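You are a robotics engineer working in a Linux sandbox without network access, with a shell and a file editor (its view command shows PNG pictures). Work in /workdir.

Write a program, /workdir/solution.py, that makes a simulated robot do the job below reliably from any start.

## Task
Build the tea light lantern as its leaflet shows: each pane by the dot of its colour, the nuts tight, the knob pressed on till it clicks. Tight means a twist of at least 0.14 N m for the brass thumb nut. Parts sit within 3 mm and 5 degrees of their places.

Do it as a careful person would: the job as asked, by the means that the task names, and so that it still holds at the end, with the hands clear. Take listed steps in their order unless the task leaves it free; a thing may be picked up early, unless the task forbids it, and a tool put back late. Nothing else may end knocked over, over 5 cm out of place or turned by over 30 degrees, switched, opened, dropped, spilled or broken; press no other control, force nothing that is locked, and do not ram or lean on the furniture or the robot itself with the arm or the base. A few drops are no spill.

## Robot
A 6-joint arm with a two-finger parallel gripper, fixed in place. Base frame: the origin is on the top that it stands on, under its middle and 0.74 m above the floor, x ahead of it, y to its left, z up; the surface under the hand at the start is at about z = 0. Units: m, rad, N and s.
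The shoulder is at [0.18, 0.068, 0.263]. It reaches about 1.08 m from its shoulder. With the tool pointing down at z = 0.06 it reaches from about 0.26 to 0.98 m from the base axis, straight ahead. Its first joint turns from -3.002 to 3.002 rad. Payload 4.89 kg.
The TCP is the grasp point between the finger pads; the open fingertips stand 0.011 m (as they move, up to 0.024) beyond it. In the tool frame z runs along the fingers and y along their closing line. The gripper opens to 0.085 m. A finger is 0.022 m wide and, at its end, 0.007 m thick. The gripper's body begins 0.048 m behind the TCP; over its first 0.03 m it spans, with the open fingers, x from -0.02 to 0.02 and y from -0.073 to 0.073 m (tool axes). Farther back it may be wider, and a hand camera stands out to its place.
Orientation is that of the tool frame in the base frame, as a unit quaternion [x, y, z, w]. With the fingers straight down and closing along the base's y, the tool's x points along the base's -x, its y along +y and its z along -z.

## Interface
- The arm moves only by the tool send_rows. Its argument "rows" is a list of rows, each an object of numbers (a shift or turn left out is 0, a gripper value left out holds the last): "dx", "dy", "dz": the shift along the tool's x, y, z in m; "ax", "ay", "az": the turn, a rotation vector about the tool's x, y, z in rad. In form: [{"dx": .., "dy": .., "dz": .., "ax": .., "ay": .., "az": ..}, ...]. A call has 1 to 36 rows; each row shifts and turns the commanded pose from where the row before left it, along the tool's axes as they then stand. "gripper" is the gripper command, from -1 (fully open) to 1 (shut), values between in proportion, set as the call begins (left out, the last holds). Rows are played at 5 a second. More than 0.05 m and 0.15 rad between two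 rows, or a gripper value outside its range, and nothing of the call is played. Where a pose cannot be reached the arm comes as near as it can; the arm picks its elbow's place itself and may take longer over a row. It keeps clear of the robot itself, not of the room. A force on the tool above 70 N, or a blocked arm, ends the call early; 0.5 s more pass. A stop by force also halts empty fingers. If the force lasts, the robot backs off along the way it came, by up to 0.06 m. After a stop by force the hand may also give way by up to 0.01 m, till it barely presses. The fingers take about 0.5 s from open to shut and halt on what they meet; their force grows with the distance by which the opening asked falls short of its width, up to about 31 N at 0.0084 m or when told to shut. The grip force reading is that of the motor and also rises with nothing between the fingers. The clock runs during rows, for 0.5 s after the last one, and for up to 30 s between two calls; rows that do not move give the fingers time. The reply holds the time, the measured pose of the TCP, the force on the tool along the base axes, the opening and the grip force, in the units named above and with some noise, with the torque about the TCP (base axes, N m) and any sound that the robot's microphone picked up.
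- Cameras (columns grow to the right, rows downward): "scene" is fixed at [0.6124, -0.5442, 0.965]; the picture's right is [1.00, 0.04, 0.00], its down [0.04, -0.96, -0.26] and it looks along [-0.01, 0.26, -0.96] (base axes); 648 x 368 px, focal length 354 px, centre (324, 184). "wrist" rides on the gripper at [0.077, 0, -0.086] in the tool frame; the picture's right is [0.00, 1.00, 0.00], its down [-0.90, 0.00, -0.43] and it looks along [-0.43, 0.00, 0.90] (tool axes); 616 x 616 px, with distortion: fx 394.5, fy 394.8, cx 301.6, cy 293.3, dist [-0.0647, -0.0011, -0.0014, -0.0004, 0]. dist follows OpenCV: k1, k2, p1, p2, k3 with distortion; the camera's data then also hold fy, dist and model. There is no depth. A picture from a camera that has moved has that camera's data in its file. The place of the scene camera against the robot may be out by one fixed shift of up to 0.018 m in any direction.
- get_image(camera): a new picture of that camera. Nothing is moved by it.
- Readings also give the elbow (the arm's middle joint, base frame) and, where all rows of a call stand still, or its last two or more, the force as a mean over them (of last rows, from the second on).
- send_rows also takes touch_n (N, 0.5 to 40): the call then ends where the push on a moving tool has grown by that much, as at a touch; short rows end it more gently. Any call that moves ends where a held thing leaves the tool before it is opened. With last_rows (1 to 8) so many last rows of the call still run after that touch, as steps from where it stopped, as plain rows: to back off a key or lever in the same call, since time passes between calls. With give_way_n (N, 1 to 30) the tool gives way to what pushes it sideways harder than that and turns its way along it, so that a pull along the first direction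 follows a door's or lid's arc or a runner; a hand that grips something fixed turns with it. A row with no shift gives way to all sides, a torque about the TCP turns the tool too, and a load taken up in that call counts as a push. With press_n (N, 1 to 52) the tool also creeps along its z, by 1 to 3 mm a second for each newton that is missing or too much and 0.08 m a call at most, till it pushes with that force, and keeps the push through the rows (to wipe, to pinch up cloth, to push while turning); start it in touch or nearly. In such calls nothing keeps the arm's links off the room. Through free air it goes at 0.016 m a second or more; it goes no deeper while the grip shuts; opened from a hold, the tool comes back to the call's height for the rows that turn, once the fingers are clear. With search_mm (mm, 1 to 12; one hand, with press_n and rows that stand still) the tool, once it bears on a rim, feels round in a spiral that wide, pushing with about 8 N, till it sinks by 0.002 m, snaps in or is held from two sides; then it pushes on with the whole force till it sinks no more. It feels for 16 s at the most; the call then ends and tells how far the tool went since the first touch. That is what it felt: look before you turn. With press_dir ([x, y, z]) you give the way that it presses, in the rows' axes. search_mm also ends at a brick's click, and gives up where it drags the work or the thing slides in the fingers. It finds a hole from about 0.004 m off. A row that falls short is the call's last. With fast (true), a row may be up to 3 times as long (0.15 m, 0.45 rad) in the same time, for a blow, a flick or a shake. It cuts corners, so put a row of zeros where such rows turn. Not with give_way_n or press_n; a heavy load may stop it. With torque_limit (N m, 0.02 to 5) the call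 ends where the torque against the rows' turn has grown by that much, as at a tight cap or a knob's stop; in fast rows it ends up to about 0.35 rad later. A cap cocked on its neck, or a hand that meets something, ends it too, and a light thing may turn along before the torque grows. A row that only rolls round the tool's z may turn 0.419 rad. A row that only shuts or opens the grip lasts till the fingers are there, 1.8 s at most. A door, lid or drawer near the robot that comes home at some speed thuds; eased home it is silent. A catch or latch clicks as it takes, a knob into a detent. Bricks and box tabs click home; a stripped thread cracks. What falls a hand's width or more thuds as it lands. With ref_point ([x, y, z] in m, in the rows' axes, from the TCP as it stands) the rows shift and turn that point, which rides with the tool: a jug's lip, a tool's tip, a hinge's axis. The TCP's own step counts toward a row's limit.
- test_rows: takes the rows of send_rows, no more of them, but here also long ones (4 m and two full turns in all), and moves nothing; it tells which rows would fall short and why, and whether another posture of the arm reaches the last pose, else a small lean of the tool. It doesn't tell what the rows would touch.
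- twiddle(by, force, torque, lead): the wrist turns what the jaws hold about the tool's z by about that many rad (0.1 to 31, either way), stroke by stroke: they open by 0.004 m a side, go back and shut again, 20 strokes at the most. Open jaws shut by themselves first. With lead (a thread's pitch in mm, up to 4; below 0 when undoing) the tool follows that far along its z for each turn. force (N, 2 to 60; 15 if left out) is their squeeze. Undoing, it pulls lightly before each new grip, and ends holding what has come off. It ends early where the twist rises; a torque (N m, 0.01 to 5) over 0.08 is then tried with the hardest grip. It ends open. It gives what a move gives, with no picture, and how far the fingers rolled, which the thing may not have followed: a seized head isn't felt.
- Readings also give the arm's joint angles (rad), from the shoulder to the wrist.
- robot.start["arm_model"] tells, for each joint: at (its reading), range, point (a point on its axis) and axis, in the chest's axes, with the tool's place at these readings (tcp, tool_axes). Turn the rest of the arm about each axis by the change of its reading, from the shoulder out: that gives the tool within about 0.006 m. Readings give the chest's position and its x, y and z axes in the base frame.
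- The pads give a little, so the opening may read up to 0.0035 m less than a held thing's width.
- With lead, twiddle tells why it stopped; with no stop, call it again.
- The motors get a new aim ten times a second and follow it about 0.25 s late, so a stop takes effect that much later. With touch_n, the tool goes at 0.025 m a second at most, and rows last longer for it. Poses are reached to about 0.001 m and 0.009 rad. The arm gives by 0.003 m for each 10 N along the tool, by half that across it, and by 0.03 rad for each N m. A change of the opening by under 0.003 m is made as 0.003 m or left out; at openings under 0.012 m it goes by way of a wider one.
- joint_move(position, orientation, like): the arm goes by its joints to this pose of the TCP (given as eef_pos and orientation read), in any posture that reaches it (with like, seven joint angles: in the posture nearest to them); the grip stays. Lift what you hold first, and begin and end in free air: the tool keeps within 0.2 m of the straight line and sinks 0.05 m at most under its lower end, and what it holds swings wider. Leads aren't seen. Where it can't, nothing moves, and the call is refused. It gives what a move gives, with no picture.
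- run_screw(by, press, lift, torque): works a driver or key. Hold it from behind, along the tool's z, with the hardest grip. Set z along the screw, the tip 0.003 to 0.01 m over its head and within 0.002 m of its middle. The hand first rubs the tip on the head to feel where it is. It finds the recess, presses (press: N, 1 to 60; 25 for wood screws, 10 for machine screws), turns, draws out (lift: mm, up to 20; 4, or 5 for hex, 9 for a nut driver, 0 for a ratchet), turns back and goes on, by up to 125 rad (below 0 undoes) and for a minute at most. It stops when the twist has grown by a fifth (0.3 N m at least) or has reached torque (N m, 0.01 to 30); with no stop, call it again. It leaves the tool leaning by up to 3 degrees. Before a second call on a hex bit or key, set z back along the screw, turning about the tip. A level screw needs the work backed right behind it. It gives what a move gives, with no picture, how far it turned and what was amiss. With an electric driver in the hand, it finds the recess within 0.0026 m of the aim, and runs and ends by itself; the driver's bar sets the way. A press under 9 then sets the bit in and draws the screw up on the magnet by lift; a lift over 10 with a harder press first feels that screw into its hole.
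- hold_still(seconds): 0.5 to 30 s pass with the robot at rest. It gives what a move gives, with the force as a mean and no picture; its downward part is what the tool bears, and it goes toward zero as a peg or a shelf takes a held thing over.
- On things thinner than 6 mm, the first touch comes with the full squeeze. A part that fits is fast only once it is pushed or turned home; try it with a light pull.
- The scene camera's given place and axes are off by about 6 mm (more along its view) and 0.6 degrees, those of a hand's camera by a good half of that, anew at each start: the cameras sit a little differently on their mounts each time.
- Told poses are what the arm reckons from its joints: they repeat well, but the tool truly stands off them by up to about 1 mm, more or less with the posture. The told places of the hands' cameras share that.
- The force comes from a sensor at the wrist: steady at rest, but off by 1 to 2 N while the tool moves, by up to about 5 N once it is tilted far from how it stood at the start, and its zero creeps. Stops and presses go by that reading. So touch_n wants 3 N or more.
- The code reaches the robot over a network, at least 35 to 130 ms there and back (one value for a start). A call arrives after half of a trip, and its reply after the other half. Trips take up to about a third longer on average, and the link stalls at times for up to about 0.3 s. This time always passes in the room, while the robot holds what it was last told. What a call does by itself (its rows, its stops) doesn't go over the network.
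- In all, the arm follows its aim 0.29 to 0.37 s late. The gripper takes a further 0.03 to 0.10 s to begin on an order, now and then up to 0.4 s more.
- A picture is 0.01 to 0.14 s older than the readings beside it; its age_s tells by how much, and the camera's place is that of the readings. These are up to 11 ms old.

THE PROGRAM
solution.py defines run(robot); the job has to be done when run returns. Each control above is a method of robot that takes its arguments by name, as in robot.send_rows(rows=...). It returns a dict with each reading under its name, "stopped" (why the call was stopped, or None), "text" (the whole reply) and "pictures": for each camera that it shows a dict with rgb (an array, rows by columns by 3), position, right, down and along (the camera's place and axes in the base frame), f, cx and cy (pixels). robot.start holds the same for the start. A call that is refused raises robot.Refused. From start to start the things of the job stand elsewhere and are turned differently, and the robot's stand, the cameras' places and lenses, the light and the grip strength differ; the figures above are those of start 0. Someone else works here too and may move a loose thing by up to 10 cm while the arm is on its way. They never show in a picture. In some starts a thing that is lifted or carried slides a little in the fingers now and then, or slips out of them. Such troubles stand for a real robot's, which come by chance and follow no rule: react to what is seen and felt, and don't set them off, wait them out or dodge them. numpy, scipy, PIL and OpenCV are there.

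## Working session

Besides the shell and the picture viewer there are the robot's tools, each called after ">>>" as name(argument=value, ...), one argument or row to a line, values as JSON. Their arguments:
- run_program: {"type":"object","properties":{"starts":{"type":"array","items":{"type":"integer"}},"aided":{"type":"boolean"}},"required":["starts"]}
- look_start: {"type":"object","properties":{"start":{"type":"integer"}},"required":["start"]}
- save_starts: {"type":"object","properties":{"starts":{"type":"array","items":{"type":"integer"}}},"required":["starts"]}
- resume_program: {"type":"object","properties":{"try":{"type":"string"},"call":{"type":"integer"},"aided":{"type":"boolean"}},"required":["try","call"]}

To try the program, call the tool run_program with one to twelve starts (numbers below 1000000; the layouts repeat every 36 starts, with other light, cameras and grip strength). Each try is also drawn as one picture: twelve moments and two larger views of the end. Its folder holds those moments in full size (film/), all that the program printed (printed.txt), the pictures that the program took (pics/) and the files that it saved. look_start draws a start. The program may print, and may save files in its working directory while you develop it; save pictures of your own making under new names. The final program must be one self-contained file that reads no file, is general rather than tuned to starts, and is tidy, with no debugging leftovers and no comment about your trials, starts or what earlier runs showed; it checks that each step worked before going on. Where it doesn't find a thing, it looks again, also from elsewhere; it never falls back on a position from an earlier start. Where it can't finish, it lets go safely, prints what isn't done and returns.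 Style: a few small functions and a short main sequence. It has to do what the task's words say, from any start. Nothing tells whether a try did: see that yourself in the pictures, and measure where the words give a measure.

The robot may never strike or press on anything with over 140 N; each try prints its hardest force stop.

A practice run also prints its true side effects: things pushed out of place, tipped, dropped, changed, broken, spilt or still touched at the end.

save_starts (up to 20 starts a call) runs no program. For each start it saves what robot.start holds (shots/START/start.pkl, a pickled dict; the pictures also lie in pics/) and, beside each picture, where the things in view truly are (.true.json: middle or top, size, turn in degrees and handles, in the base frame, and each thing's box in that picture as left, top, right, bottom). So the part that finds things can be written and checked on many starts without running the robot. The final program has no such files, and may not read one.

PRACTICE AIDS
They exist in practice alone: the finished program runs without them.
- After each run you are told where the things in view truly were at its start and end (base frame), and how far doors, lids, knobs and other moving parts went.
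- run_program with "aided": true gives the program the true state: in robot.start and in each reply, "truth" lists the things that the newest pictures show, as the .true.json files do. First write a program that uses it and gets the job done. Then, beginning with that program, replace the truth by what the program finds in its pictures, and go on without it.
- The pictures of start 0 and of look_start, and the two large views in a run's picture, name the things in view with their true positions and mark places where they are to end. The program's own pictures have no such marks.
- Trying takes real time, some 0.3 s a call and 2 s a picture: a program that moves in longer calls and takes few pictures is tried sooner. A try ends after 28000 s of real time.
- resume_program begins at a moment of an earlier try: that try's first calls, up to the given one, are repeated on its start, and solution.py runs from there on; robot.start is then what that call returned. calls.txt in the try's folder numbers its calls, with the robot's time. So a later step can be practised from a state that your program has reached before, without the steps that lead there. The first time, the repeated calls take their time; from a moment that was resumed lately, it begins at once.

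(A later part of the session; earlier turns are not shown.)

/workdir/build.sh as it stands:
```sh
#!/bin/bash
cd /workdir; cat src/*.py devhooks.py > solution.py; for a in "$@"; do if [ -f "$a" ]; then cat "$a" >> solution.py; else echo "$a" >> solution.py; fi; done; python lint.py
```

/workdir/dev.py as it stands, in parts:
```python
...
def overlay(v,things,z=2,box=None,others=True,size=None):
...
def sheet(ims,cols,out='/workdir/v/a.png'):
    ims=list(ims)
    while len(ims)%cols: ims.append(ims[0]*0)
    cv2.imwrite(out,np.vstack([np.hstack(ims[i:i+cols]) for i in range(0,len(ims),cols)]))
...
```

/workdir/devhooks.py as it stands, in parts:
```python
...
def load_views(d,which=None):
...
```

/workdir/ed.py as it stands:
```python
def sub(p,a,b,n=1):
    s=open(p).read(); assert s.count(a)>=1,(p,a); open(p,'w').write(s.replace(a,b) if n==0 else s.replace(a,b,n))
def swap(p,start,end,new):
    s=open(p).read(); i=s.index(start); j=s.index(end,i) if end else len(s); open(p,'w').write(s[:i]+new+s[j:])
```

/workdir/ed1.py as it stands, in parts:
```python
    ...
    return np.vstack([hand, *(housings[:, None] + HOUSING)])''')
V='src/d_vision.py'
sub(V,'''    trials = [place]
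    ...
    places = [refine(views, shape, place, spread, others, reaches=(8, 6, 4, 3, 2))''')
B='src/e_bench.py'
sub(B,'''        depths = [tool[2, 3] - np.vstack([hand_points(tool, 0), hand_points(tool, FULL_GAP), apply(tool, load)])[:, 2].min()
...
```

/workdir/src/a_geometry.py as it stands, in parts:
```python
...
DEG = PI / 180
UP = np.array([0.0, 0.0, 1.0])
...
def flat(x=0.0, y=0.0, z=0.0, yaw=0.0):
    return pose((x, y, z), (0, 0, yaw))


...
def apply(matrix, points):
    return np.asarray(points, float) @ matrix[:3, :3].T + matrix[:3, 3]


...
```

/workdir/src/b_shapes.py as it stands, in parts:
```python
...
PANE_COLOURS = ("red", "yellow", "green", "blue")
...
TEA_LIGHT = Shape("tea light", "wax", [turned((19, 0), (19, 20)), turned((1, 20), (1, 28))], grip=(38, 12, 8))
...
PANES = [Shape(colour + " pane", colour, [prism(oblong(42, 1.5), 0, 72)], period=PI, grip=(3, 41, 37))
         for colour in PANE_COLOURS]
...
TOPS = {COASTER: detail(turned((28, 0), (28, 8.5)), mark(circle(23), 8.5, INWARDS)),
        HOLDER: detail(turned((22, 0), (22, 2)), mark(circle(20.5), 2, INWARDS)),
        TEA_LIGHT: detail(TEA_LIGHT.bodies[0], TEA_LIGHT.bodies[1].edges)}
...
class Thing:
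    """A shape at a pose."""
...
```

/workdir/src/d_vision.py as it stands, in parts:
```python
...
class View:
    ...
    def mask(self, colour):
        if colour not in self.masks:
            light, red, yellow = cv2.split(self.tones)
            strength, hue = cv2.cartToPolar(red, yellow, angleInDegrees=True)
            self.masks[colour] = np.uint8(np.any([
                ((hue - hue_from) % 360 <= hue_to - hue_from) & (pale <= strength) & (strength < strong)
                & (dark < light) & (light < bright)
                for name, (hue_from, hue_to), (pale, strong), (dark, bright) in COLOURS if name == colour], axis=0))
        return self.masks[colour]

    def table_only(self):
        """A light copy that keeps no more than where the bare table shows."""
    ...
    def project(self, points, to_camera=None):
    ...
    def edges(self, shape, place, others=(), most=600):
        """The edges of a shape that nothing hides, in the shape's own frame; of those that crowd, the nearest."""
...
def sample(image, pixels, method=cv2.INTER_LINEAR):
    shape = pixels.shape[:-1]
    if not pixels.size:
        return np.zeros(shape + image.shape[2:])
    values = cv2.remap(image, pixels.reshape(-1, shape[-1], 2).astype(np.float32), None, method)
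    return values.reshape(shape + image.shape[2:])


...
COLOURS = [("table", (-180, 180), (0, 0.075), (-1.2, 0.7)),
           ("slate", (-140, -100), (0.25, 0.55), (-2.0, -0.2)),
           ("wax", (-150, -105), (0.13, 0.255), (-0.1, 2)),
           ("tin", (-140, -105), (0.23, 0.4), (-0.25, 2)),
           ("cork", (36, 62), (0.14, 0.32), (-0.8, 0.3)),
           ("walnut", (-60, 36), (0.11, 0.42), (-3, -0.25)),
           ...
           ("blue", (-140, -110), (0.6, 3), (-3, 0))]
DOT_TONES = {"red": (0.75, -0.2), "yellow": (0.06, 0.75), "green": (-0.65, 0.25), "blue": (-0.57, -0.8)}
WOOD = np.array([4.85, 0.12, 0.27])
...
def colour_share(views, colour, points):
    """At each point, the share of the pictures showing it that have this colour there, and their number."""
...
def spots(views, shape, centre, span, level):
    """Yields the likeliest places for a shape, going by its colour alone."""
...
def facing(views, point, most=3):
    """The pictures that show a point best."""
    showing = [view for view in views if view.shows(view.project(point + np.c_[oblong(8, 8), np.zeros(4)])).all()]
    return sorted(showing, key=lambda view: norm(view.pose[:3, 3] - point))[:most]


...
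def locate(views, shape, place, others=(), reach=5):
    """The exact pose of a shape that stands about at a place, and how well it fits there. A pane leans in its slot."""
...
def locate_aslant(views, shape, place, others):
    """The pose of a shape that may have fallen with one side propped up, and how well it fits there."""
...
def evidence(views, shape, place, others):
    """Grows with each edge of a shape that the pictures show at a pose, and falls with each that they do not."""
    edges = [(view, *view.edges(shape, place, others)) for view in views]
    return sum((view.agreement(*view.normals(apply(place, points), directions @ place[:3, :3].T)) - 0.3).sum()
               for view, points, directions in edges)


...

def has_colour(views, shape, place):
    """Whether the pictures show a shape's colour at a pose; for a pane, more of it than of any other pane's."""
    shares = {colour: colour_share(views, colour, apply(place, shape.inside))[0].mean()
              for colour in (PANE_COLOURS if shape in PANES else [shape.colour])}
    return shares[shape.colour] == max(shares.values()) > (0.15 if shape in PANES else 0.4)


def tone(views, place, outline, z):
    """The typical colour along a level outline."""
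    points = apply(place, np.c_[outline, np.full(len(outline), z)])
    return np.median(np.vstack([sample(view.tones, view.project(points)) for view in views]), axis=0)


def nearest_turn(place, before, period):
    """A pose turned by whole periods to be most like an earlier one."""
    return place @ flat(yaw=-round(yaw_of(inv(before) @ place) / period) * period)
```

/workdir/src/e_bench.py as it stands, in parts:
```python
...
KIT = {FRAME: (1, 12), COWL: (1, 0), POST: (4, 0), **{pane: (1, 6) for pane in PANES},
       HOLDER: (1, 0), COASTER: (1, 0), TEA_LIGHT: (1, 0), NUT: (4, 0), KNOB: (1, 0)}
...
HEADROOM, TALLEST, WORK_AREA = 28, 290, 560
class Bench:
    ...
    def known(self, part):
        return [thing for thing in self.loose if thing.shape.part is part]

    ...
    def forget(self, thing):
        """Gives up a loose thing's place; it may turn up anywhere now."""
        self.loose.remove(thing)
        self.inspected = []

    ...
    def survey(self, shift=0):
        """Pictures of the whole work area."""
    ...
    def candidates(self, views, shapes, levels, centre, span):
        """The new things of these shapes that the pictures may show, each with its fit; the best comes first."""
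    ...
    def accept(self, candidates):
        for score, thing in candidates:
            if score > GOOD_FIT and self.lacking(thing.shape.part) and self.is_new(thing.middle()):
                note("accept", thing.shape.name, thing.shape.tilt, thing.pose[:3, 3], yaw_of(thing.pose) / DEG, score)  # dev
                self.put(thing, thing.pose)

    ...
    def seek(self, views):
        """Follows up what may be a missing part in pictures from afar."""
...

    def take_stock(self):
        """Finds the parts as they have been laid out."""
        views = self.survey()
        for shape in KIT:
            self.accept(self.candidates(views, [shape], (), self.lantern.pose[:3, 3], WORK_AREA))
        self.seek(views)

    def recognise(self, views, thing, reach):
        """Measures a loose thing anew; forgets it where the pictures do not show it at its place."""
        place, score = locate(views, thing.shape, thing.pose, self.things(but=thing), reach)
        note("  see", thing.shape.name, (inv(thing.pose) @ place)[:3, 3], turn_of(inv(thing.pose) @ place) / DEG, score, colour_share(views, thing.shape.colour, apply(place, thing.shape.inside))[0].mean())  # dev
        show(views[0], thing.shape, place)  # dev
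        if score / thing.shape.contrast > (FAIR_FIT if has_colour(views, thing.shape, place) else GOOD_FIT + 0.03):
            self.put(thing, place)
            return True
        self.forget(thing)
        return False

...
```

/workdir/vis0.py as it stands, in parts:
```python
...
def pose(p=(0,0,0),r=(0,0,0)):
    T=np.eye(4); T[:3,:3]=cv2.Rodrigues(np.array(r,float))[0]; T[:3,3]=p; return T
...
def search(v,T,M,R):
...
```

```bash
cd /workdir; grep -E "TROUBLE|SLIP|accept|touch down|grasp" runs/045_start103/log.txt | sed -n '19,$p' | cut -c1-160; awk '{printf "%s:%s:%s ", $1,int($2),substr($4,1,1)}' runs/044_start103/calls.txt | tr ' ' '\n' | grep -v ":t$" | sed -n '75,120p' | tr '\n' ' '
cat > x103.py <<'E'
_begin=dev_begin
def dev_begin(b):
    _begin(b)
    b.arm.aim=b.arm.pose
    for t in b.known(TEA_LIGHT): b.forget(t)
_stand=stand_up; _n=[]
def stand_up(b):
    _stand(b); _n.append(1)
    if len(_n)>=4: raise SystemExit('enough')
E
./build.sh "DEV_RESUME='/workdir/runs/045_start103/cp_02.pkl'" "DEV_STOP=3" "DEV_MOST=3" x103.py
```

```text
 248 TROUBLE the coaster has gone from its place
 281 accept coaster 0 [277.7 -185.6 0.00] 0.00 0.70
 409 grasp coaster 0 [278.2 -187.6 26.3] posture [-1.20 0.10 632.5] lean 6.00 way 4 opening 74 hold x -0.68
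 487 grasp holder 0 [500.2 -168.5 28.3] posture [-0.65 -0.39 460.0] lean 0.00 way 3 opening 62 hold x 0.00
 536 grasp tea light 0 [617.1 -138.4 35.5] posture [-0.48 -0.62 355.0] lean 0.46 way 3 opening 56 hold x -0.00
100:211:s 101:213:s 102:213:g 103:214:s 104:214:g 105:216:s 108:218:s 109:218:g 110:220:s 111:226:s 112:226:g 113:227:s 114:230:s 115:232:s 116:233:s 117:235:s 118:236:s 119:237:s 121:238:s 122:241:s 123:244:s 124:245:s 125:246:s 126:246:g 129:253:s 130:253:g 131:254:s 132:255:s 133:258:s 134:259:s 135:262:s 136:263:s 137:263:g 138:264:s 139:265:s 141:269:s 142:269:g 144:272:s 145:272:g 148:276:s 149:277:g 150:278:s 151:279:s 152:282:s 153:284:s 154:284:g unused []
```

>>> resume_program(
  try="044_start103",
  call=177,
  aided=true,
)

```text
start 103: the program crashed; ended at 824 s after 243 calls; force stops 0; side effects: none; picture: runs/046_start103/film.png
truly, at the start (base frame, m): slate lantern base middle [0.582, -0.321, 0.056], turned 170.0 degrees; cork coaster middle [0.349, -0.162, 0.007], turned -110.0 degrees; tea light holder middle [0.502, -0.169, 0.007], turned -107.0 degrees; white tea light middle [0.618, -0.138, 0.014], turned 59.0 degrees; grooved post middle [0.36, -0.249, 0.039], turned 145.0 degrees; grooved post middle [0.423, -0.394, 0.039], turned 111.0 degrees; grooved post middle [0.554, -0.073, 0.039], turned 96.0 degrees; grooved post middle [0.458, -0.123, 0.039], turned 163.0 degrees; red pane middle [0.771, -0.499, 0.042], turned -35.0 degrees; yellow pane middle [0.723, -0.567, 0.042], turned -35.0 degrees; green pane middle [0.795, -0.466, 0.042], turned -35.0 degrees; blue pane middle [0.746, -0.535, 0.042], turned -35.0 degrees; top frame middle [0.505, 0.031, 0.017], turned -67.0 degrees; copper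 vent cowl middle [0.685, -0.191, 0.025], turned -44.0 degrees; brass thumb nut middle [0.61, -0.484, 0.009], turned 62.0 degrees; brass thumb nut middle [0.776, -0.366, 0.009], turned 60.0 degrees
truly, at the end (base frame, m): slate lantern base middle [0.582, -0.321, 0.056], turned 170.0 degrees; cork coaster middle [0.582, -0.321, 0.024], turned -76.0 degrees; tea light holder middle [0.582, -0.322, 0.033], turned -103.0 degrees; white tea light middle [0.538, -0.495, 0.014], turned 36.0 degrees; grooved post middle [0.36, -0.249, 0.039], turned 145.0 degrees; grooved post middle [0.423, -0.394, 0.039], turned 111.0 degrees; grooved post middle [0.554, -0.073, 0.039], turned 96.0 degrees; grooved post middle [0.458, -0.123, 0.039], turned 163.0 degrees; red pane middle [0.771, -0.499, 0.042], turned -35.0 degrees; yellow pane middle [0.723, -0.567, 0.042], turned -35.0 degrees; green pane middle [0.795, -0.466, 0.042], turned -35.0 degrees; blue pane middle [0.746, -0.535, 0.042], turned -35.0 degrees; top frame middle [0.505, 0.031, 0.017], turned -67.0 degrees; copper vent cowl middle [0.685, -0.191, 0.025], turned -44.0 degrees; brass thumb nut middle [0.61, -0.484, 0.009], turned 62.0 degrees; brass thumb nut middle [0.776, -0.366, 0.009], turned 60.0 degrees
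enough
```

```bash
cd /workdir; cut -c1-330 runs/046_start103/log.txt | grep -v "lower\|miss \|stop \["; python - <<'E'
import pickle,glob
last=None
for f in sorted(glob.glob('/workdir/runs/046_start103/view*.pkl')):
    m=pickle.load(open(f,'rb')); tr=m['truth']
    if not tr: continue
    for t in (tr['things'] if isinstance(tr,dict) else tr):
        if 'white' in t['name']:
            s=(t['centre'],t['tilt'],t['yaw'])
            if s!=last: print(f[-7:-4],round(m['t']),s)
            last=s
E
```

```text
 319 RESUME /workdir/runs/045_start103/cp_02.pkl 415.54
 319 CHECKPOINT 2 real 143.12 cpu 1.29 MB 201
 342 candidates tea light t156 [ 491. -507.    0.] 0.67; tea light t156 [ 486. -499.   20.] 0.47; blue pane t0 [406. 194.   6.] 0.34; blue pane t0 [403. 185.  20.] 0.33; tea light t90 [ 487. -502.    0.] 0.33; blue pane t0 [214.  63.  -0.] 0.33; tea light t90 [ 485. -497.   20.] 0.30; blue pane t0 [293.  86.  20.] 0.28; blue pan
 383 candidates tea light t156 [ 493. -505.    0.] 0.72; tea light t156 [ 492. -505.    6.] 0.59; tea light t156 [ 492. -506.   12.] 0.52; tea light t156 [ 492. -503.   20.] 0.44; tea light t90 [ 493. -502.    0.] 0.28;
 383   aslant tea light 90 [503.2 -492.2 9.65] 88.13 0.77
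 383   aslant tea light 156 [482.6 -504.9 -5.03] 24.99 0.77
 383 accept tea light 156 [493.9 -500.7 -5.35] -131.22 0.73
 419 candidates blue pane t0 [501. 134.   0.] 0.32; blue pane t0 [516. 150.   6.] 0.30;
 419   aslant blue pane 0 [505.7 127.8 19.9] 39.39 0.35
 458 candidates
 486 candidates
 513 candidates blue pane t0 [461.  81.   6.] 0.44; blue pane t0 [460.  81.  -0.] 0.34; blue pane t0 [458.  82.  20.] 0.34; blue pane t0 [462.  93.  12.] 0.26;
 513   aslant blue pane 0 [467.9 85.1 11.0] 16.07 0.36
 513 accept blue pane 0 [461.0 81.2 5.98] 23.28 0.44
 513 grasp tea light 156 [481.1 -515.3 23.4] posture [-1.30 -2.28 207.0] lean 40.27 way 3 opening 56 hold x 3.82
 548   see tea light [0.61 0.10 0.36] [0.00 0.00 -0.45] 0.55 0.32
 558   see tea light [-1.17 0.75 -0.82] [2.03 0.01 -4.56] 0.60 0.00
 561   closed 38 34.00 37.60 10.20
 561   hold moved [-1.13 0.89 0.96] [-2.11 0.00 4.46] 0.53
 563 touch down tea light 81 [536.8 -494.7 0.00] lean 56.85
 596 candidates tea light t90 [ 537. -491.    0.] 0.63; tea light t156 [ 537. -491.    0.] 0.38; tea light t90 [ 536. -494.    6.] 0.36; tea light t156 [ 535. -490.    6.] 0.34;
 596   aslant tea light 156 [542.9 -491.0 1.78] 13.90 0.35
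 596   aslant tea light 90 [537.4 -487.6 -0.19] 9.29 0.54
 596 accept tea light 90 [537.5 -490.7 0.00] -176.77 0.63
 596 grasp tea light 90 [522.3 -491.5 31.4] posture [-1.26 -1.24 335.4] lean 42.00 way 3 opening 56 hold x 9.70
 629   see tea light [-0.47 0.16 -0.00] [-0.00 0.00 -0.83] 0.51 0.14
 639   see tea light [-2.91 0.11 -0.00] [0.00 0.00 -1.25] 0.56 0.00
 642   closed 38 34.00 36.70 9.10
 642   hold moved [0.04 -0.89 -0.03] [0.09 0.00 1.08] 0.47
 644 touch down tea light 0 [485.4 -504.4 0.00] lean 48.31
 675 candidates tea light t156 [ 487. -504.    0.] 0.71; tea light t156 [ 487. -504.    6.] 0.59; tea light t156 [ 486. -505.   12.] 0.53; tea light t156 [ 485. -503.   20.] 0.42;
 675   aslant tea light 156 [476.8 -504.2 -5.34] 25.61 0.77
 675 accept tea light 156 [488.8 -499.8 -5.78] -139.05 0.73
 675 grasp tea light 156 [474.3 -512.4 23.1] posture [-1.32 -2.15 236.6] lean 39.87 way 3 opening 56 hold x 3.82
 695   see tea light [0.11 -0.71 0.20] [-1.99 -0.03 3.35] 0.55 0.05
 703   see tea light [-0.87 0.59 -0.49] [1.00 0.02 -1.07] 0.55 0.00
 706   closed 38 34.00 37.30 8.00
 706   hold moved [-0.83 -0.50 0.69] [-0.61 -0.00 1.36] 0.51
 708 touch down tea light 81 [536.8 -494.7 0.00] lean 56.83
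 742 candidates tea light t90 [ 538. -494.    0.] 0.69; tea light t156 [ 537. -495.    0.] 0.36; tea light t156 [ 536. -493.    6.] 0.34; tea light t90 [ 536. -497.    6.] 0.32;
 742   aslant tea light 90 [538.0 -494.7 -0.30] 1.97 0.60
 742   aslant tea light 156 [542.5 -494.2 0.09] 13.02 0.35
 742 accept tea light 90 [537.9 -494.0 0.00] -176.79 0.69
 742 grasp tea light 90 [521.0 -495.0 29.7] posture [-1.30 1.89 337.2] lean 48.00 way 3 opening 56 hold x -10.78
 778   see tea light [-0.21 -0.17 0.00] [0.00 -0.00 -0.30] 0.52 0.84
 786   see tea light [-0.12 0.52 0.00] [0.00 0.00 -0.01] 0.49 1.00
 789   closed 38 34.00 37.30 8.70
 789   hold moved [0.16 -1.36 0.19] [-0.27 -0.00 0.03] 0.43
 790 touch down tea light 0 [536.8 -494.7 0.00] lean 42.32
 824 candidates tea light t156 [ 540. -494.    0.] 0.68; tea light t156 [ 539. -494.    6.] 0.50; tea light t156 [ 539. -493.   12.] 0.40; tea light t156 [ 535. -496.   20.] 0.33; tea light t90 [ 538. -494.    0.] 0.30;
 824   aslant tea light 90 [547.2 -483.0 6.06] 55.17 0.43
 824   aslant tea light 156 [531.0 -492.8 -5.25] 23.21 0.75
 824 accept tea light 156 [533.4 -498.7 -5.32] 48.84 0.71
001 325 ([0.491, -0.506, 0.014], 0, -19.0)
026 561 ([0.491, -0.505, 0.014], 0, -19.0)
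027 590 ([0.535, -0.491, 0.019], 90, 93.0)
032 642 ([0.535, -0.492, 0.019], 90, 92.0)
033 668 ([0.485, -0.504, 0.014], 0, 77.0)
038 706 ([0.486, -0.504, 0.014], 0, 78.0)
039 736 ([0.535, -0.495, 0.019], 90, -87.0)
044 789 ([0.536, -0.494, 0.019], 90, -87.0)
045 817 ([0.538, -0.495, 0.014], 0, 36.0)
```

```bash
cd /workdir; cat > x1.py <<'E'
from dev import *
d='runs/046_start103'
vs=load_views(d,[9,10,11,33,34,35,45,46,47,27,28,29])
ims=[]
for v in vs:
    tr=[t for t in (v.meta['truth']['things'] if isinstance(v.meta['truth'],dict) else v.meta['truth']) if 'white' in t['name']][0]
    p=flat(tr['centre'][0]*1000+1,tr['centre'][1]*1000)
    p,s=locate([v],TEA_LIGHT,p)
    t=sample(v.tones,v.project(apply(p,TEA_LIGHT.inside)))
    m=np.median(t,0); print(v.number,tr['tilt'],round(s,2),'light %.2f sat %.3f hue %.0f'%(m[0],np.hypot(m[1],m[2]),np.degrees(np.arctan2(m[2],m[1]))), 'wick',evidence([v],TOPS[TEA_LIGHT],p,[]).round(1), np.median(sample(v.image,v.project(apply(p,TEA_LIGHT.inside))),0))
    ims.append(overlay(v,[],box=Thing(TEA_LIGHT,p),size=300))
sheet(ims,4)
print(vs[0].meta['wood'])
E
python x1.py
```

```text
9 0 0.56 light 0.40 sat 0.299 hue -116 wick -0.6 [254.91 254.9  254.79]
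10 0 0.64 light 0.40 sat 0.299 hue -116 wick -1.9 [254.84 254.84 254.58]
11 0 0.62 light 0.40 sat 0.299 hue -116 wick -0.9 [254.83 254.87 254.67]
27 90 0.3 light 0.27 sat 0.266 hue -120 wick -2.1 [220.16 228.07 219.71]
28 90 0.25 light 0.17 sat 0.281 hue -122 wick -1.4 [198.63 206.25 201.58]
29 90 0.28 light 0.14 sat 0.248 hue -124 wick -2.1 [216.03 201.98 175.88]
33 0 0.58 light 0.40 sat 0.299 hue -116 wick -0.6 [254.82 254.85 254.82]
34 0 0.64 light 0.37 sat 0.240 hue -124 wick -0.4 [254.85 254.73 237.65]
35 0 0.62 light 0.40 sat 0.299 hue -116 wick -1.8 [254.84 254.84 254.66]
45 0 0.57 light 0.39 sat 0.290 hue -117 wick -1.1 [254.89 254.78 252.25]
46 0 0.61 light 0.39 sat 0.299 hue -116 wick -1.5 [254.74 254.74 254.35]
47 0 0.6 light 0.37 sat 0.237 hue -124 wick -1.0 [254.66 254.64 236.4 ]
[5.18 0.13 0.27]
```

View /workdir/v/a.png

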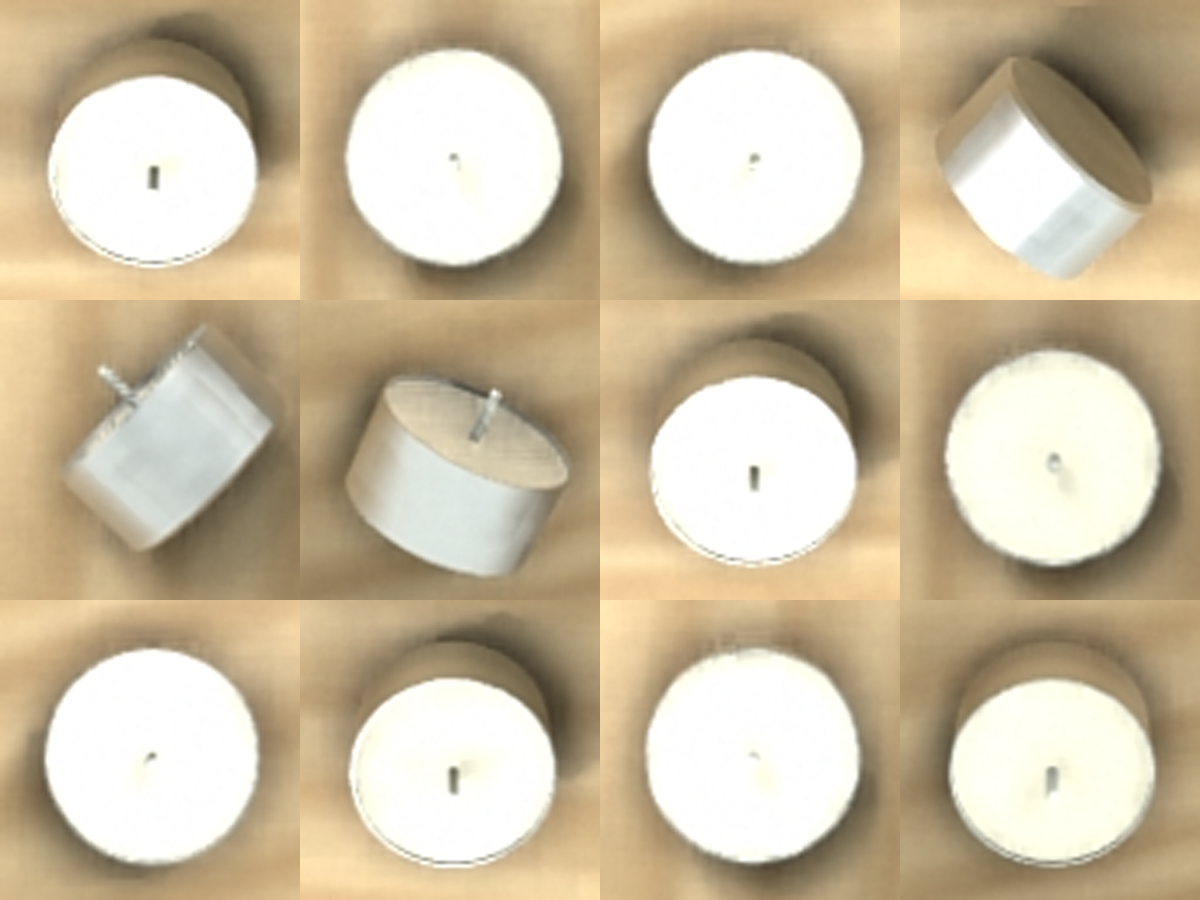

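```bash
cd /workdir; sed -n '1,/CHECKPOINT 0/p' runs/045_start103/log.txt | grep -i "pane" | cut -c1-260; for s in 86 87; do echo == $s; grep -i "blue pane" runs/041_start$s/log.txt | cut -c1-200 | head -30; done; python - <<'E'
import pickle,glob
for d in sorted(glob.glob('/workdir/runs/0[34]*')):
    f=sorted(glob.glob(d+'/view*.pkl'))
    if f: print(d[-8:],pickle.load(open(f[-1],'rb'))['wood'].round(2),end='; ')
E
ls runs/041_start86 | grep -v "show\|view\|cp_"; du -sh runs
```

```text
  41 candidates red pane t0 [ 770. -498.    6.] 0.49;
  41 accept red pane 0 [770.2 -497.6 6.00] 144.43 0.49
  41 candidates yellow pane t0 [ 722. -565.    6.] 0.57;
  41 accept yellow pane 0 [722.1 -565.2 5.98] 144.31 0.57
  41 candidates green pane t0 [ 788. -469.    6.] 0.50;
  41 accept green pane 0 [788.4 -468.9 6.10] 143.40 0.50
  41 candidates blue pane t0 [405. 195.   6.] 0.33;
  41 candidates blue pane t0 [403. 185.  20.] 0.36; blue pane t0 [405. 195.   6.] 0.33; blue pane t0 [214.  63.   0.] 0.31; tea light t90 [ 621. -138.    0.] 0.29; blue pane t0 [354. 154.  -0.] 0.24;
  81 candidates blue pane t0 [502. 135.   0.] 0.27; blue pane t0 [478. 110.  20.] 0.24;
  81   aslant blue pane 0 [492.3 114.3 14.2] 37.61 0.33
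 202 candidates blue pane t0 [466.  83.  -0.] 0.40; blue pane t0 [461.  79.   6.] 0.40; blue pane t0 [458.  82.  20.] 0.35;
 202   aslant blue pane 0 [464.0 82.1 5.53] 8.20 0.38
== 86
  42 candidates blue pane t0 [ 526. -326.    6.] 0.52;
  42 accept blue pane 0 [525.6 -326.0 6.11] 179.83 0.52
 555 grasp blue pane 0 [525.6 -332.8 70.8] posture [-0.89 -0.89 336.1] lean 6.01 way 3 opening 21 hold x 0.00
 563   see blue pane [0.22 -2.13 -0.26] [11.6 -0.00 0.00] 0.20 0.61
 563 TROUBLE the blue pane has gone from its place
 571 candidates blue pane t0 [ 434. -325.    6.] 0.50; blue pane t0 [ 343. -324.    6.] 0.44; blue pane t0 [ 417. -324.   -0.] 0.43; blue pane t0 [ 453. -327.   20.] 0.39; blue pane t0 [ 333. -324.   
 590 candidates blue pane t0 [ 342. -308.    6.] 0.44; blue pane t0 [ 353. -310.   12.] 0.29; blue pane t0 [ 343. -310.   -0.] 0.29; blue pane t0 [ 342. -309.   20.] 0.26; blue pane t0 [ 429. -310.   
 590   aslant blue pane 0 [340.6 -308.1 6.16] 0.38 0.44
 590 accept blue pane 0 [341.8 -308.0 6.00] -0.18 0.44
 590 grasp blue pane 0 [341.8 -308.5 71.0] posture [-1.16 -1.16 510.6] lean 0.42 way 3 opening 21 hold x 0.00
 619   see blue pane [-2.03 -0.65 0.37] [-9.34 0.17 -0.08] 0.33 0.40
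 627 TROUBLE the fingers met something beside the blue pane
 636   see blue pane [-6.26 -1.07 -0.31] [6.49 -0.07 0.15] 0.37 0.91
 636 grasp blue pane 0 [333.7 -307.0 71.2] posture [-1.16 -1.16 527.1] lean 2.43 way 3 opening 21 hold x 0.00
 641   see blue pane [-9.22 1.08 0.67] [-8.30 0.19 -0.15] 0.37 0.44
 652 TROUBLE the fingers did not close on the blue pane as they should
 692 candidates blue pane t0 [ -93. -324.    0.] 0.50; blue pane t0 [ -85. -326.   20.] 0.48; blue pane t0 [ 517. -326.    6.] 0.42;
 716 candidates blue pane t0 [ -11. -325.    0.] 0.52; blue pane t0 [ -30. -327.    6.] 0.44; blue pane t0 [  -2. -326.   12.] 0.31; blue pane t0 [  -1. -326.   20.] 0.30;
 716   aslant blue pane 0 [-15.4 -327.4 9.25] 5.97 0.44
 716 accept blue pane 0 [-11.0 -325.1 0.15] -0.20 0.52
 716 grasp blue pane 0 [14.1 -330.8 63.2] posture [-1.74 1.38 580.4] lean 30.39 way 4 opening 21 hold x 9.91
 745   see blue pane [2.71 -2.86 0.23] [1.18 -0.14 -0.05] 0.14 0.49
 745 TROUBLE the blue pane has gone from its place
 759 candidates blue pane t0 [-103. -170.   20.] 0.39; blue pane t0 [ 385. -129.    6.] 0.28; blue pane t0 [ 387. -132.   -0.] 0.27; blue pane t0 [ 116. -323.    6.] 0.26; blue pane t0 [ 375. -122.   
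 772 candidates blue pane t0 [ -91. -180.   12.] 0.31;
 772   aslant blue pane 0 [-91.0 -184.1 14.0] 8.72 0.29
 835 candidates blue pane t0 [  28. -308.   20.] 0.45; blue pane t0 [ 193. -310.    0.] 0.45; blue pane t0 [  36. -309.   12.] 0.36; blue pane t0 [  68. -324.   20.] 0.36; blue pane t0 [  29. -310.   
 835   aslant blue pane 0 [48.0 -324.2 12.4] 8.22 0.48
 835 accept blue pane 0 [27.7 -307.6 20.0] -0.15 0.45
 835 grasp blue pane 0 [37.9 -304.5 84.4] posture [-1.95 1.19 642.6] lean 12.30 way 3 opening 21 hold x 3.40
== 87
  44 candidates blue pane t0 [357.  28.   6.] 0.31;
  44 candidates blue pane t0 [357.  33.   0.] 0.33; blue pane t0 [357.  28.   6.] 0.31; blue pane t0 [355.  24.  20.] 0.29; blue pane t0 [469. 122.  20.] 0.25;
  96 candidates blue pane t0 [551.  47.  20.] 0.37; blue pane t0 [546.  39.   6.] 0.30; blue pane t0 [553.  45.   0.] 0.27;
  96   aslant blue pane 0 [556.3 22.5 0.64] 27.38 0.57
  96 accept blue pane 0 [556.3 22.5 0.64] 44.70 0.53
 695 grasp blue pane 0 [535.8 44.3 58.4] posture [-0.02 2.28 508.3] lean 27.38 way 3 opening 21 hold x 0.00
 705   see blue pane [3.41 0.09 -0.70] [21.6 0.17 -0.14] 0.34 0.00
 705 TROUBLE the blue pane has gone from its place
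 715 candidates blue pane t0 [656. 149.   6.] 0.37; blue pane t0 [661. 152.  -0.] 0.36; blue pane t0 [644. 140.  20.] 0.35;
 736 candidates blue pane t0 [570.  66.  -0.] 0.36; blue pane t0 [569.  64.   6.] 0.36; blue pane t0 [570.  61.  12.] 0.28;
 736   aslant blue pane 0 [586.6 57.4 0.95] 18.15 0.43
 779 candidates blue pane t0 [ 954. -437.    0.] 0.54; blue pane t0 [357.  32.   0.] 0.34; blue pane t0 [356.  28.   6.] 0.29; blue pane t90 [ 956. -441.   20.] 0.28; blue pane t0 [357.  33.  20.] 0.2
 798 candidates blue pane t0 [ 954. -434.    6.] 0.66; blue pane t0 [ 953. -435.   12.] 0.60; blue pane t0 [ 953. -435.   20.] 0.55; blue pane t0 [ 954. -434.   -0.] 0.46; blue pane t90 [ 945. -427.  
 798   aslant blue pane 90 [965.7 -415.5 60.2] 34.93 0.47
 798   aslant blue pane 0 [954.3 -434.1 5.58] 4.96 0.66
 798 accept blue pane 0 [954.2 -434.0 5.94] 125.57 0.66
 798 grasp blue pane 0 [940.8 -424.8 69.5] posture [-0.58 -2.76 14.1] lean 18.68 way 3 opening 21 hold x -5.20
 835   see blue pane [-0.35 0.19 -0.06] [0.04 0.00 0.12] 0.77 0.88
 848 touch down blue pane 0 [535.6 -222.4 0.00] lean 18.18
_start13 [4.85 0.14 0.27]; _start17 [4.83 0.15 0.27]; _start19 [4.84 0.16 0.3 ]; _start24 [5.04 0.1  0.25]; _start27 [4.77 0.1  0.25]; 0_start3 [4.9  0.14 0.29]; _start31 [4.93 0.11 0.24]; 0_start9 [4.78 0.09 0.25]; _start13 [4.85 0.14 0.27]; _start19 [4.84 0.16 0.3 ]; _start24 [5.04 0.1  0.25]; 1_start3 [4.9  0.14 0.29]; _start31 [4.93 0.11 0.24]; 1_start9 [4.78 0.09 0.25]; _start19 [4.84 0.16 0.3 ]; _start24 [5.04 0.1  0.25]; 2_start3 [4.9  0.14 0.29]; _start31 [4.93 0.11 0.24]; 2_start9 [4.78 0.09 0.25]; _start13 [4.84 0.14 0.27]; _start19 [4.84 0.16 0.3 ]; _start24 [5.04 0.1  0.25]; _start31 [4.93 0.11 0.24]; 3_start9 [4.78 0.09 0.25]; _start72 [4.79 0.13 0.26]; _start73 [4.84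 0.16 0.27]; _start74 [4.95 0.1  0.25]; _start75 [4.9  0.16 0.28]; _start76 [4.73 0.16 0.26]; _start77 [5.01 0.15 0.27]; _start78 [4.98 0.17 0.3 ]; _start79 [4.82 0.12 0.23]; _start80 [4.91 0.12 0.27]; _start81 [4.88 0.12 0.26]; _start82 [4.98 0.11 0.25]; _start83 [4.9  0.14 0.29]; _start72 [4.79 0.13 0.26]; _start79 [4.82 0.12 0.23]; _start83 [4.9  0.14 0.29]; _start84 [4.82 0.13 0.26]; _start85 [4.89 0.1  0.25]; _start86 [4.93 0.08 0.24]; _start87 [4.78 0.13 0.24]; _start88 [4.79 0.11 0.25]; _start89 [4.82 0.08 0.21]; _start90 [4.79 0.15 0.28]; _start91 [4.83 0.12 0.26]; _start92 [4.87 0.1  0.26]; _start90 [4.79 0.15 0.28]; start103 [5.18 0.13 0.27]; start103 [5.18 0.13 0.27]; calls.txt
film.png
log.txt
printed.txt
solution.py
653M	runs
```

```bash
cd /workdir; cat > x1.py <<'E'
from dev import *
d='runs/045_start103'
vs=load_views(d,list(range(7,13)))
p=flat(746,-535,6,-35*DEG); B=PANES[3]
ims=[]
for v in vs:
    t=sample(v.tones,v.project(apply(p,B.inside)))
    m=np.median(t,0); print(v.number,v.meta['t'],'light %.2f sat %.3f hue %.0f'%(m[0],np.hypot(m[1],m[2]),np.degrees(np.arctan2(m[2],m[1]))),[colour_share([v],c,apply(p,B.inside))[0].mean().round(2) for c in PANE_COLOURS])
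    im=v.rgb[:,:,::-1].copy(); 
    cs,_=cv2.findContours(v.mask('blue'),cv2.RETR_LIST,cv2.CHAIN_APPROX_NONE); cv2.drawContours(im,[c for c in cs if len(c)>20],-1,(0,0,255),1)
    ims.append(cv2.resize(im,(480,480),interpolation=cv2.INTER_AREA))
    t=sample(v.tones,v.project(np.array([(461.,81,0),(470,90,0)]))); 
sheet(ims,3)
for s in itertools.islice(spots(vs,B,np.array([582,-321,0]),560,6),12): print(s.round())
near=facing(vs,p[:3,3]+UP*36); q,s=search(near,B,flat(*p[:3,3]),21); print(q[:3,3],s,has_colour(near,B,q))
E
python x1.py
```

```text
7 28.8 light -0.50 sat 0.263 hue -59 [np.float32(0.0), np.float32(0.0), np.float32(0.0), np.float32(0.55)]
8 31.3 light -0.56 sat 0.273 hue -66 [np.float32(0.0), np.float32(0.0), np.float32(0.0), np.float32(0.08)]
9 33.4 light 0.00 sat 0.000 hue 0 [np.float32(0.0), np.float32(0.0), np.float32(0.0), np.float32(0.0)]
10 36.2 light 0.00 sat 0.000 hue 0 [np.float32(0.0), np.float32(0.0), np.float32(0.0), np.float32(0.0)]
11 38.4 light -0.72 sat 0.622 hue -92 [np.float32(0.0), np.float32(0.0), np.float32(0.0), np.float32(0.0)]
12 40.7 light -0.83 sat 0.849 hue -99 [np.float32(0.0), np.float32(0.0), np.float32(0.0), np.float32(0.89)]
[290. 108.   6.]
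[340. 156.   6.]
[388. 204.   6.]
[239.  54.   6.]
[ 736. -526.    6.]
[ 196. -191.    6.]
[393.   7.   6.]
[547. 161.   6.]
[485. 100.   6.]
[332. -59.   6.]
[ 261. -130.    6.]
[ 149. -238.    6.]
[ 740.83 -537.39    6.  ] 0.5167447686741496 True
```

View /workdir/v/a.png

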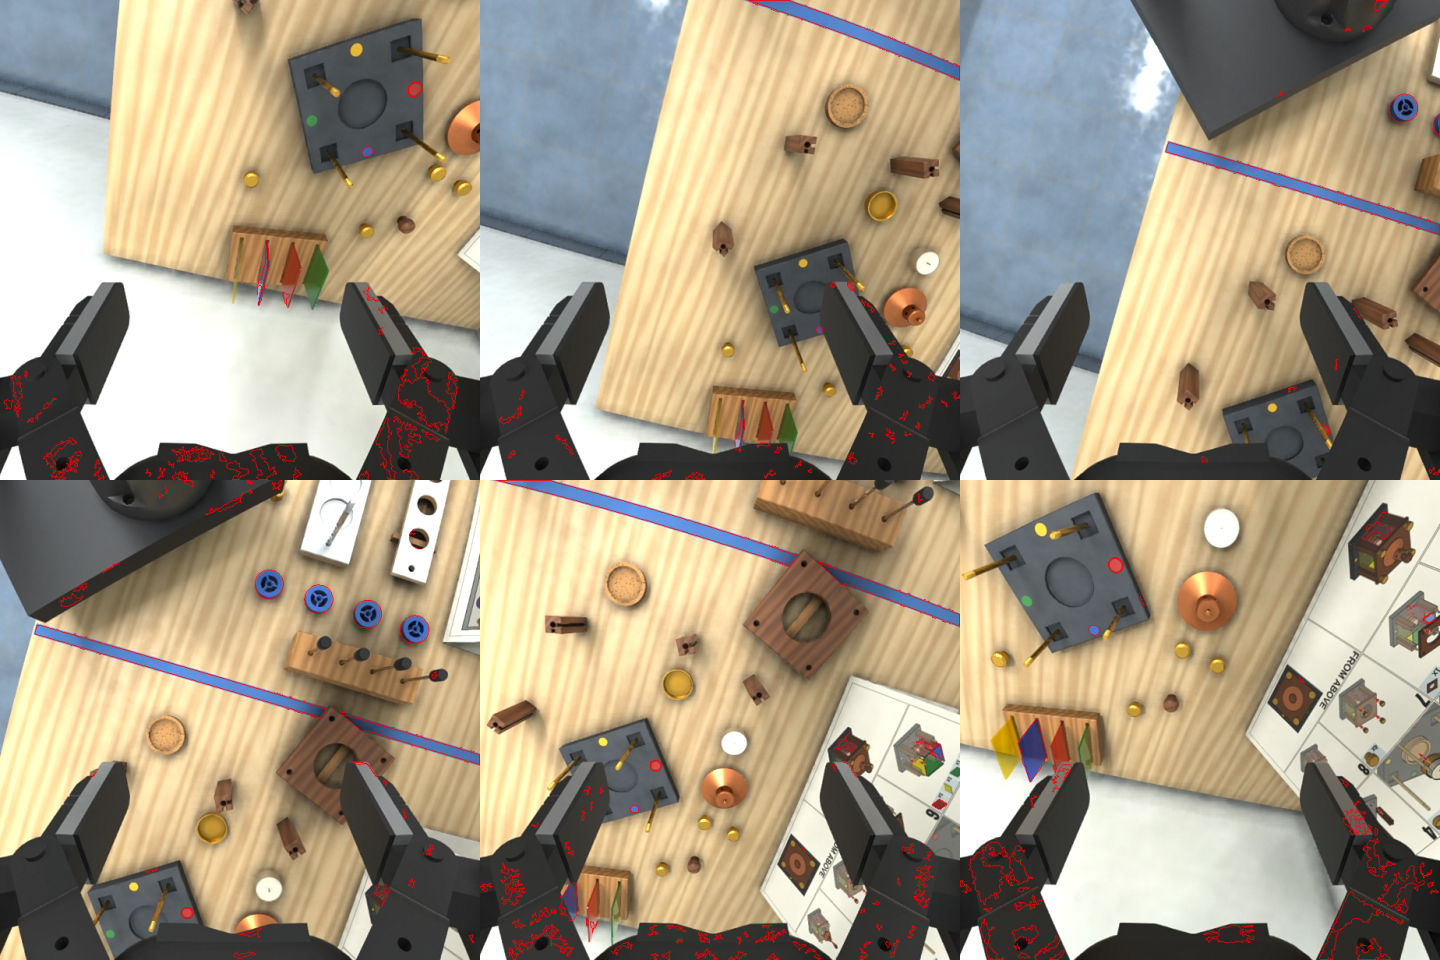

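```bash
cd /workdir; cat > e1.py <<'E'
from ed import *
p='src/d_vision.py'
sub(p,'''                for name, (hue_from, hue_to), (pale, strong), (dark, bright) in COLOURS if name == colour], axis=0))
''','''                for name, (hue_from, hue_to), (pale, strong), (dark, bright) in COLOURS if name == colour], axis=0))
            if colour == "wax":
                self.masks[colour] |= (self.image > GLARE).all(2)
''')
sub(p,'''DOT_TONES =''','''GLARE = (248, 248, 200)  # in strong light the wax is too bright for the camera and loses its tint
DOT_TONES =''')
swap(p,'''def has_colour(''','''def tone(''','''def has_colour(views, shape, place):
    """Whether the pictures show a shape's colour at a pose.

    A pane shows more of its own than of any other pane's, and unlike a line of tape it ends at its edges.
    """
    def share(colour, aside=0):
        return colour_share(views, colour, apply(place @ flat(aside), shape.inside))[0].mean()

    if shape not in PANES:
        return share(shape.colour) > 0.4
    beyond = max(share(shape.colour, aside) for aside in (-115, 115))
    return share(shape.colour) == max(map(share, PANE_COLOURS)) > max(0.15, 2 * beyond)


''')
p='src/e_bench.py'
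swap(p,'''    def take_stock(self):''','''    def recognise(''','''    def take_stock(self):
        """Finds the parts as they have been laid out; the first pane tells where the others are likely to stand."""
        views = self.survey()
        for shape in KIT:
            racks = [rack for rack in self.racks.values() if shape in PANES]
            centre, span = (racks[0], 130) if racks else (self.lantern, WORK_AREA)
            self.accept(self.candidates(views, [shape], (), centre.pose[:3, 3], span))
        self.seek(views)

''')
E
python e1.py; cat > x1.py <<'E'
from dev import *
B=PANES[3]
def rep(tag,vs,shape,q):
    sh=lambda a:colour_share(vs,shape.colour,apply(q@flat(a),shape.inside))[0].mean()
    print(tag,q[:3,3].round(),'in %.2f ends %.2f %.2f'%(sh(0),sh(-115),sh(115)),has_colour(vs,shape,q))
d='runs/045_start103'
vs=load_views(d,list(range(7,13)))
for P in PANES:
  for lv in (6,20):
    for s in itertools.islice(spots(vs,P,np.array([582,-321,0]),560,lv),9 if P is B else 2):
        near=facing(vs,s+UP*36)
        if near:
            q,sc=search(near,P,flat(*s),21); 
            if sc>0.24: rep('%s %.2f'%(P.colour,sc),near,P,q)
ims=[]
for v in vs:
    im=v.rgb[:,:,::-1].copy(); im[v.mask('table')>0]=im[v.mask('table')>0]*0.5+(0,100,0); im[v.mask('wax')>0]=(255,0,255)
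    ims.append(cv2.resize(im,(420,420),interpolation=cv2.INTER_AREA))
sheet(ims,3)
d='runs/046_start103'
vs=load_views(d,[21,22,23]); q,sc=search(vs,B,flat(461,81,6),21); rep('tape close %.2f'%sc,vs,B,q); q,sc=locate_aslant(vs,B,q,[]); rep('aslant %.2f'%sc,vs,B,q)
vs=load_views(d,[12,13,14]); q,sc=search(vs,B,flat(501,134,0),21); rep('tape close %.2f'%sc,vs,B,q); q,sc=locate_aslant(vs,B,q,[]); rep('aslant %.2f'%sc,vs,B,q)
E
python x1.py
```

```text
red 0.48 [ 770. -498.    6.] in 0.80 ends 0.00 0.00 True
red 0.32 [ 648. -209.    6.] in 0.13 ends 0.00 0.00 False
red 0.43 [ 766. -497.   20.] in 0.80 ends 0.00 0.00 True
red 0.25 [ 646. -211.   20.] in 0.12 ends 0.00 0.00 False
yellow 0.34 [ 472. -162.    6.] in 0.21 ends 0.00 0.00 True
yellow 0.56 [ 719. -572.    6.] in 0.50 ends 0.00 0.07 True
yellow 0.33 [ 465. -171.   20.] in 0.14 ends 0.00 0.00 False
yellow 0.48 [ 721. -568.   20.] in 0.50 ends 0.00 0.01 True
green 0.47 [ 789. -469.    6.] in 0.97 ends 0.00 0.00 True
green 0.50 [ 782. -462.   20.] in 1.00 ends 0.00 0.00 True
green 0.25 [778.  93.  20.] in 0.21 ends 0.00 0.00 True
blue 0.35 [406. 194.   6.] in 0.40 ends 0.20 0.00 False
blue 0.31 [215.  59.   6.] in 0.25 ends 0.00 0.00 True
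blue 0.54 [ 742. -538.    6.] in 0.61 ends 0.00 0.00 True
blue 0.62 [ 214. -174.    6.] in 0.81 ends 0.38 0.82 False
blue 0.51 [373. -15.   6.] in 0.55 ends 0.55 0.21 False
blue 0.47 [532. 144.   6.] in 0.55 ends 0.30 0.13 False
blue 0.45 [508. 120.   6.] in 0.55 ends 0.39 0.34 False
blue 0.36 [403. 185.  20.] in 0.40 ends 0.20 0.00 False
blue 0.30 [217.  32.  20.] in 0.19 ends 0.14 0.00 False
blue 0.50 [ 214. -177.   20.] in 0.51 ends 0.30 0.50 False
blue 0.42 [ 744. -530.   20.] in 0.82 ends 0.00 0.00 True
blue 0.37 [374. -19.  20.] in 0.50 ends 0.50 0.21 False
blue 0.40 [545. 152.  20.] in 0.50 ends 0.33 0.00 False
blue 0.43 [332. -60.  20.] in 0.67 ends 0.67 0.48 False
tape close 0.37 [461.  81.   6.] in 0.15 ends 0.18 0.00 False
aslant 0.39 [467.  84.   6.] in 0.14 ends 0.18 0.00 False
tape close 0.31 [518. 151.   0.] in 0.76 ends 0.45 0.56 False
aslant 0.34 [514. 136.  20.] in 0.21 ends 0.11 0.00 False
```

View /workdir/v/a.png

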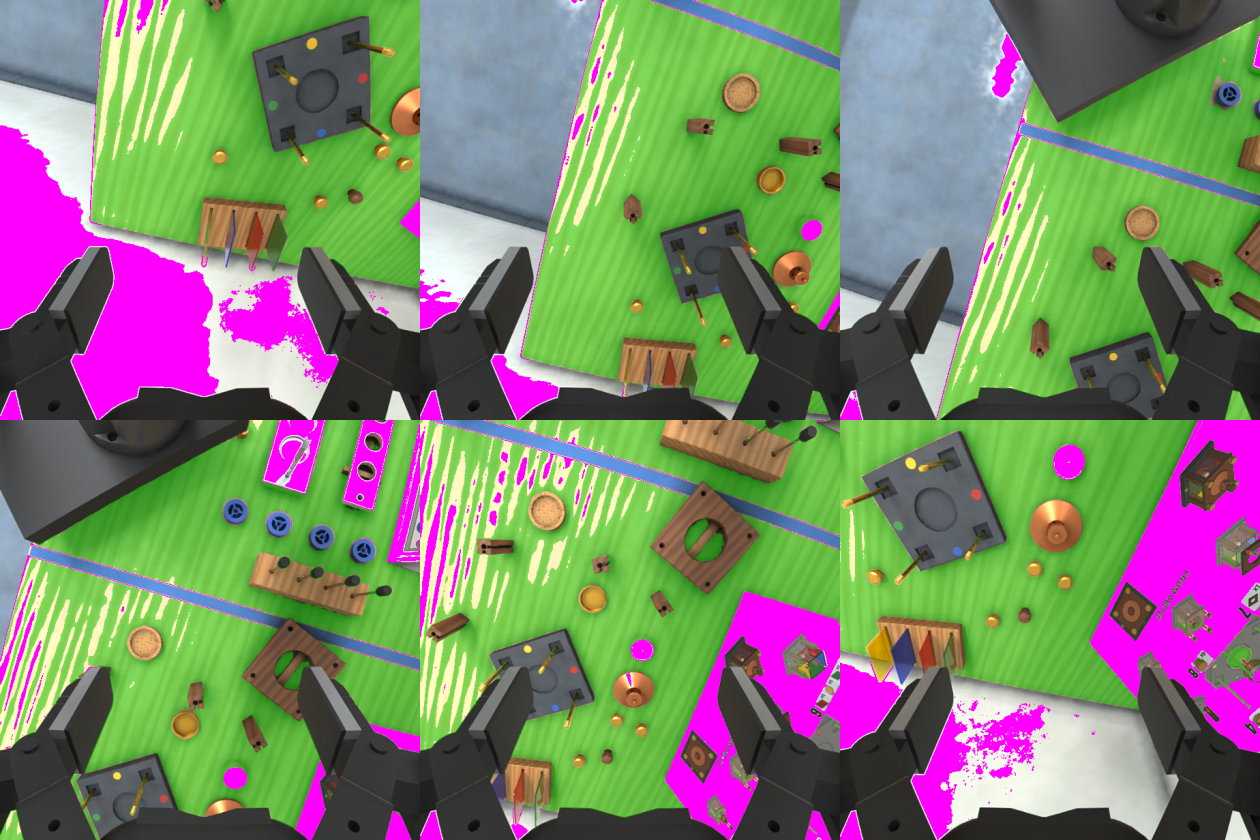

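```bash
cd /workdir; cat > e1.py <<'E'
from ed import *
p='src/d_vision.py'
sub(p,'''            if colour == "wax":
                self.masks[colour] |= (self.image > GLARE).all(2)
''','''            if colour in GLARE:
                self.masks[colour] |= cv2.inRange(self.image, *GLARE[colour]) > 0
''')
sub(p,'''GLARE = (248, 248, 200)  # in strong light the wax is too bright for the camera and loses its tint
''','''# In strong light the pale materials lose their tint; these are their least and greatest RGB values then.
GLARE = {"wax": ((248, 248, 225), (256, 256, 256)), "table": ((250, 225, 160), (256, 256, 220))}
''')
E
python e1.py; python x1.py >/dev/null; ./build.sh "DEV_RESUME='/workdir/runs/045_start103/cp_02.pkl'" "DEV_STOP=3" "DEV_MOST=3" x103.py
```

```text
unused []
```

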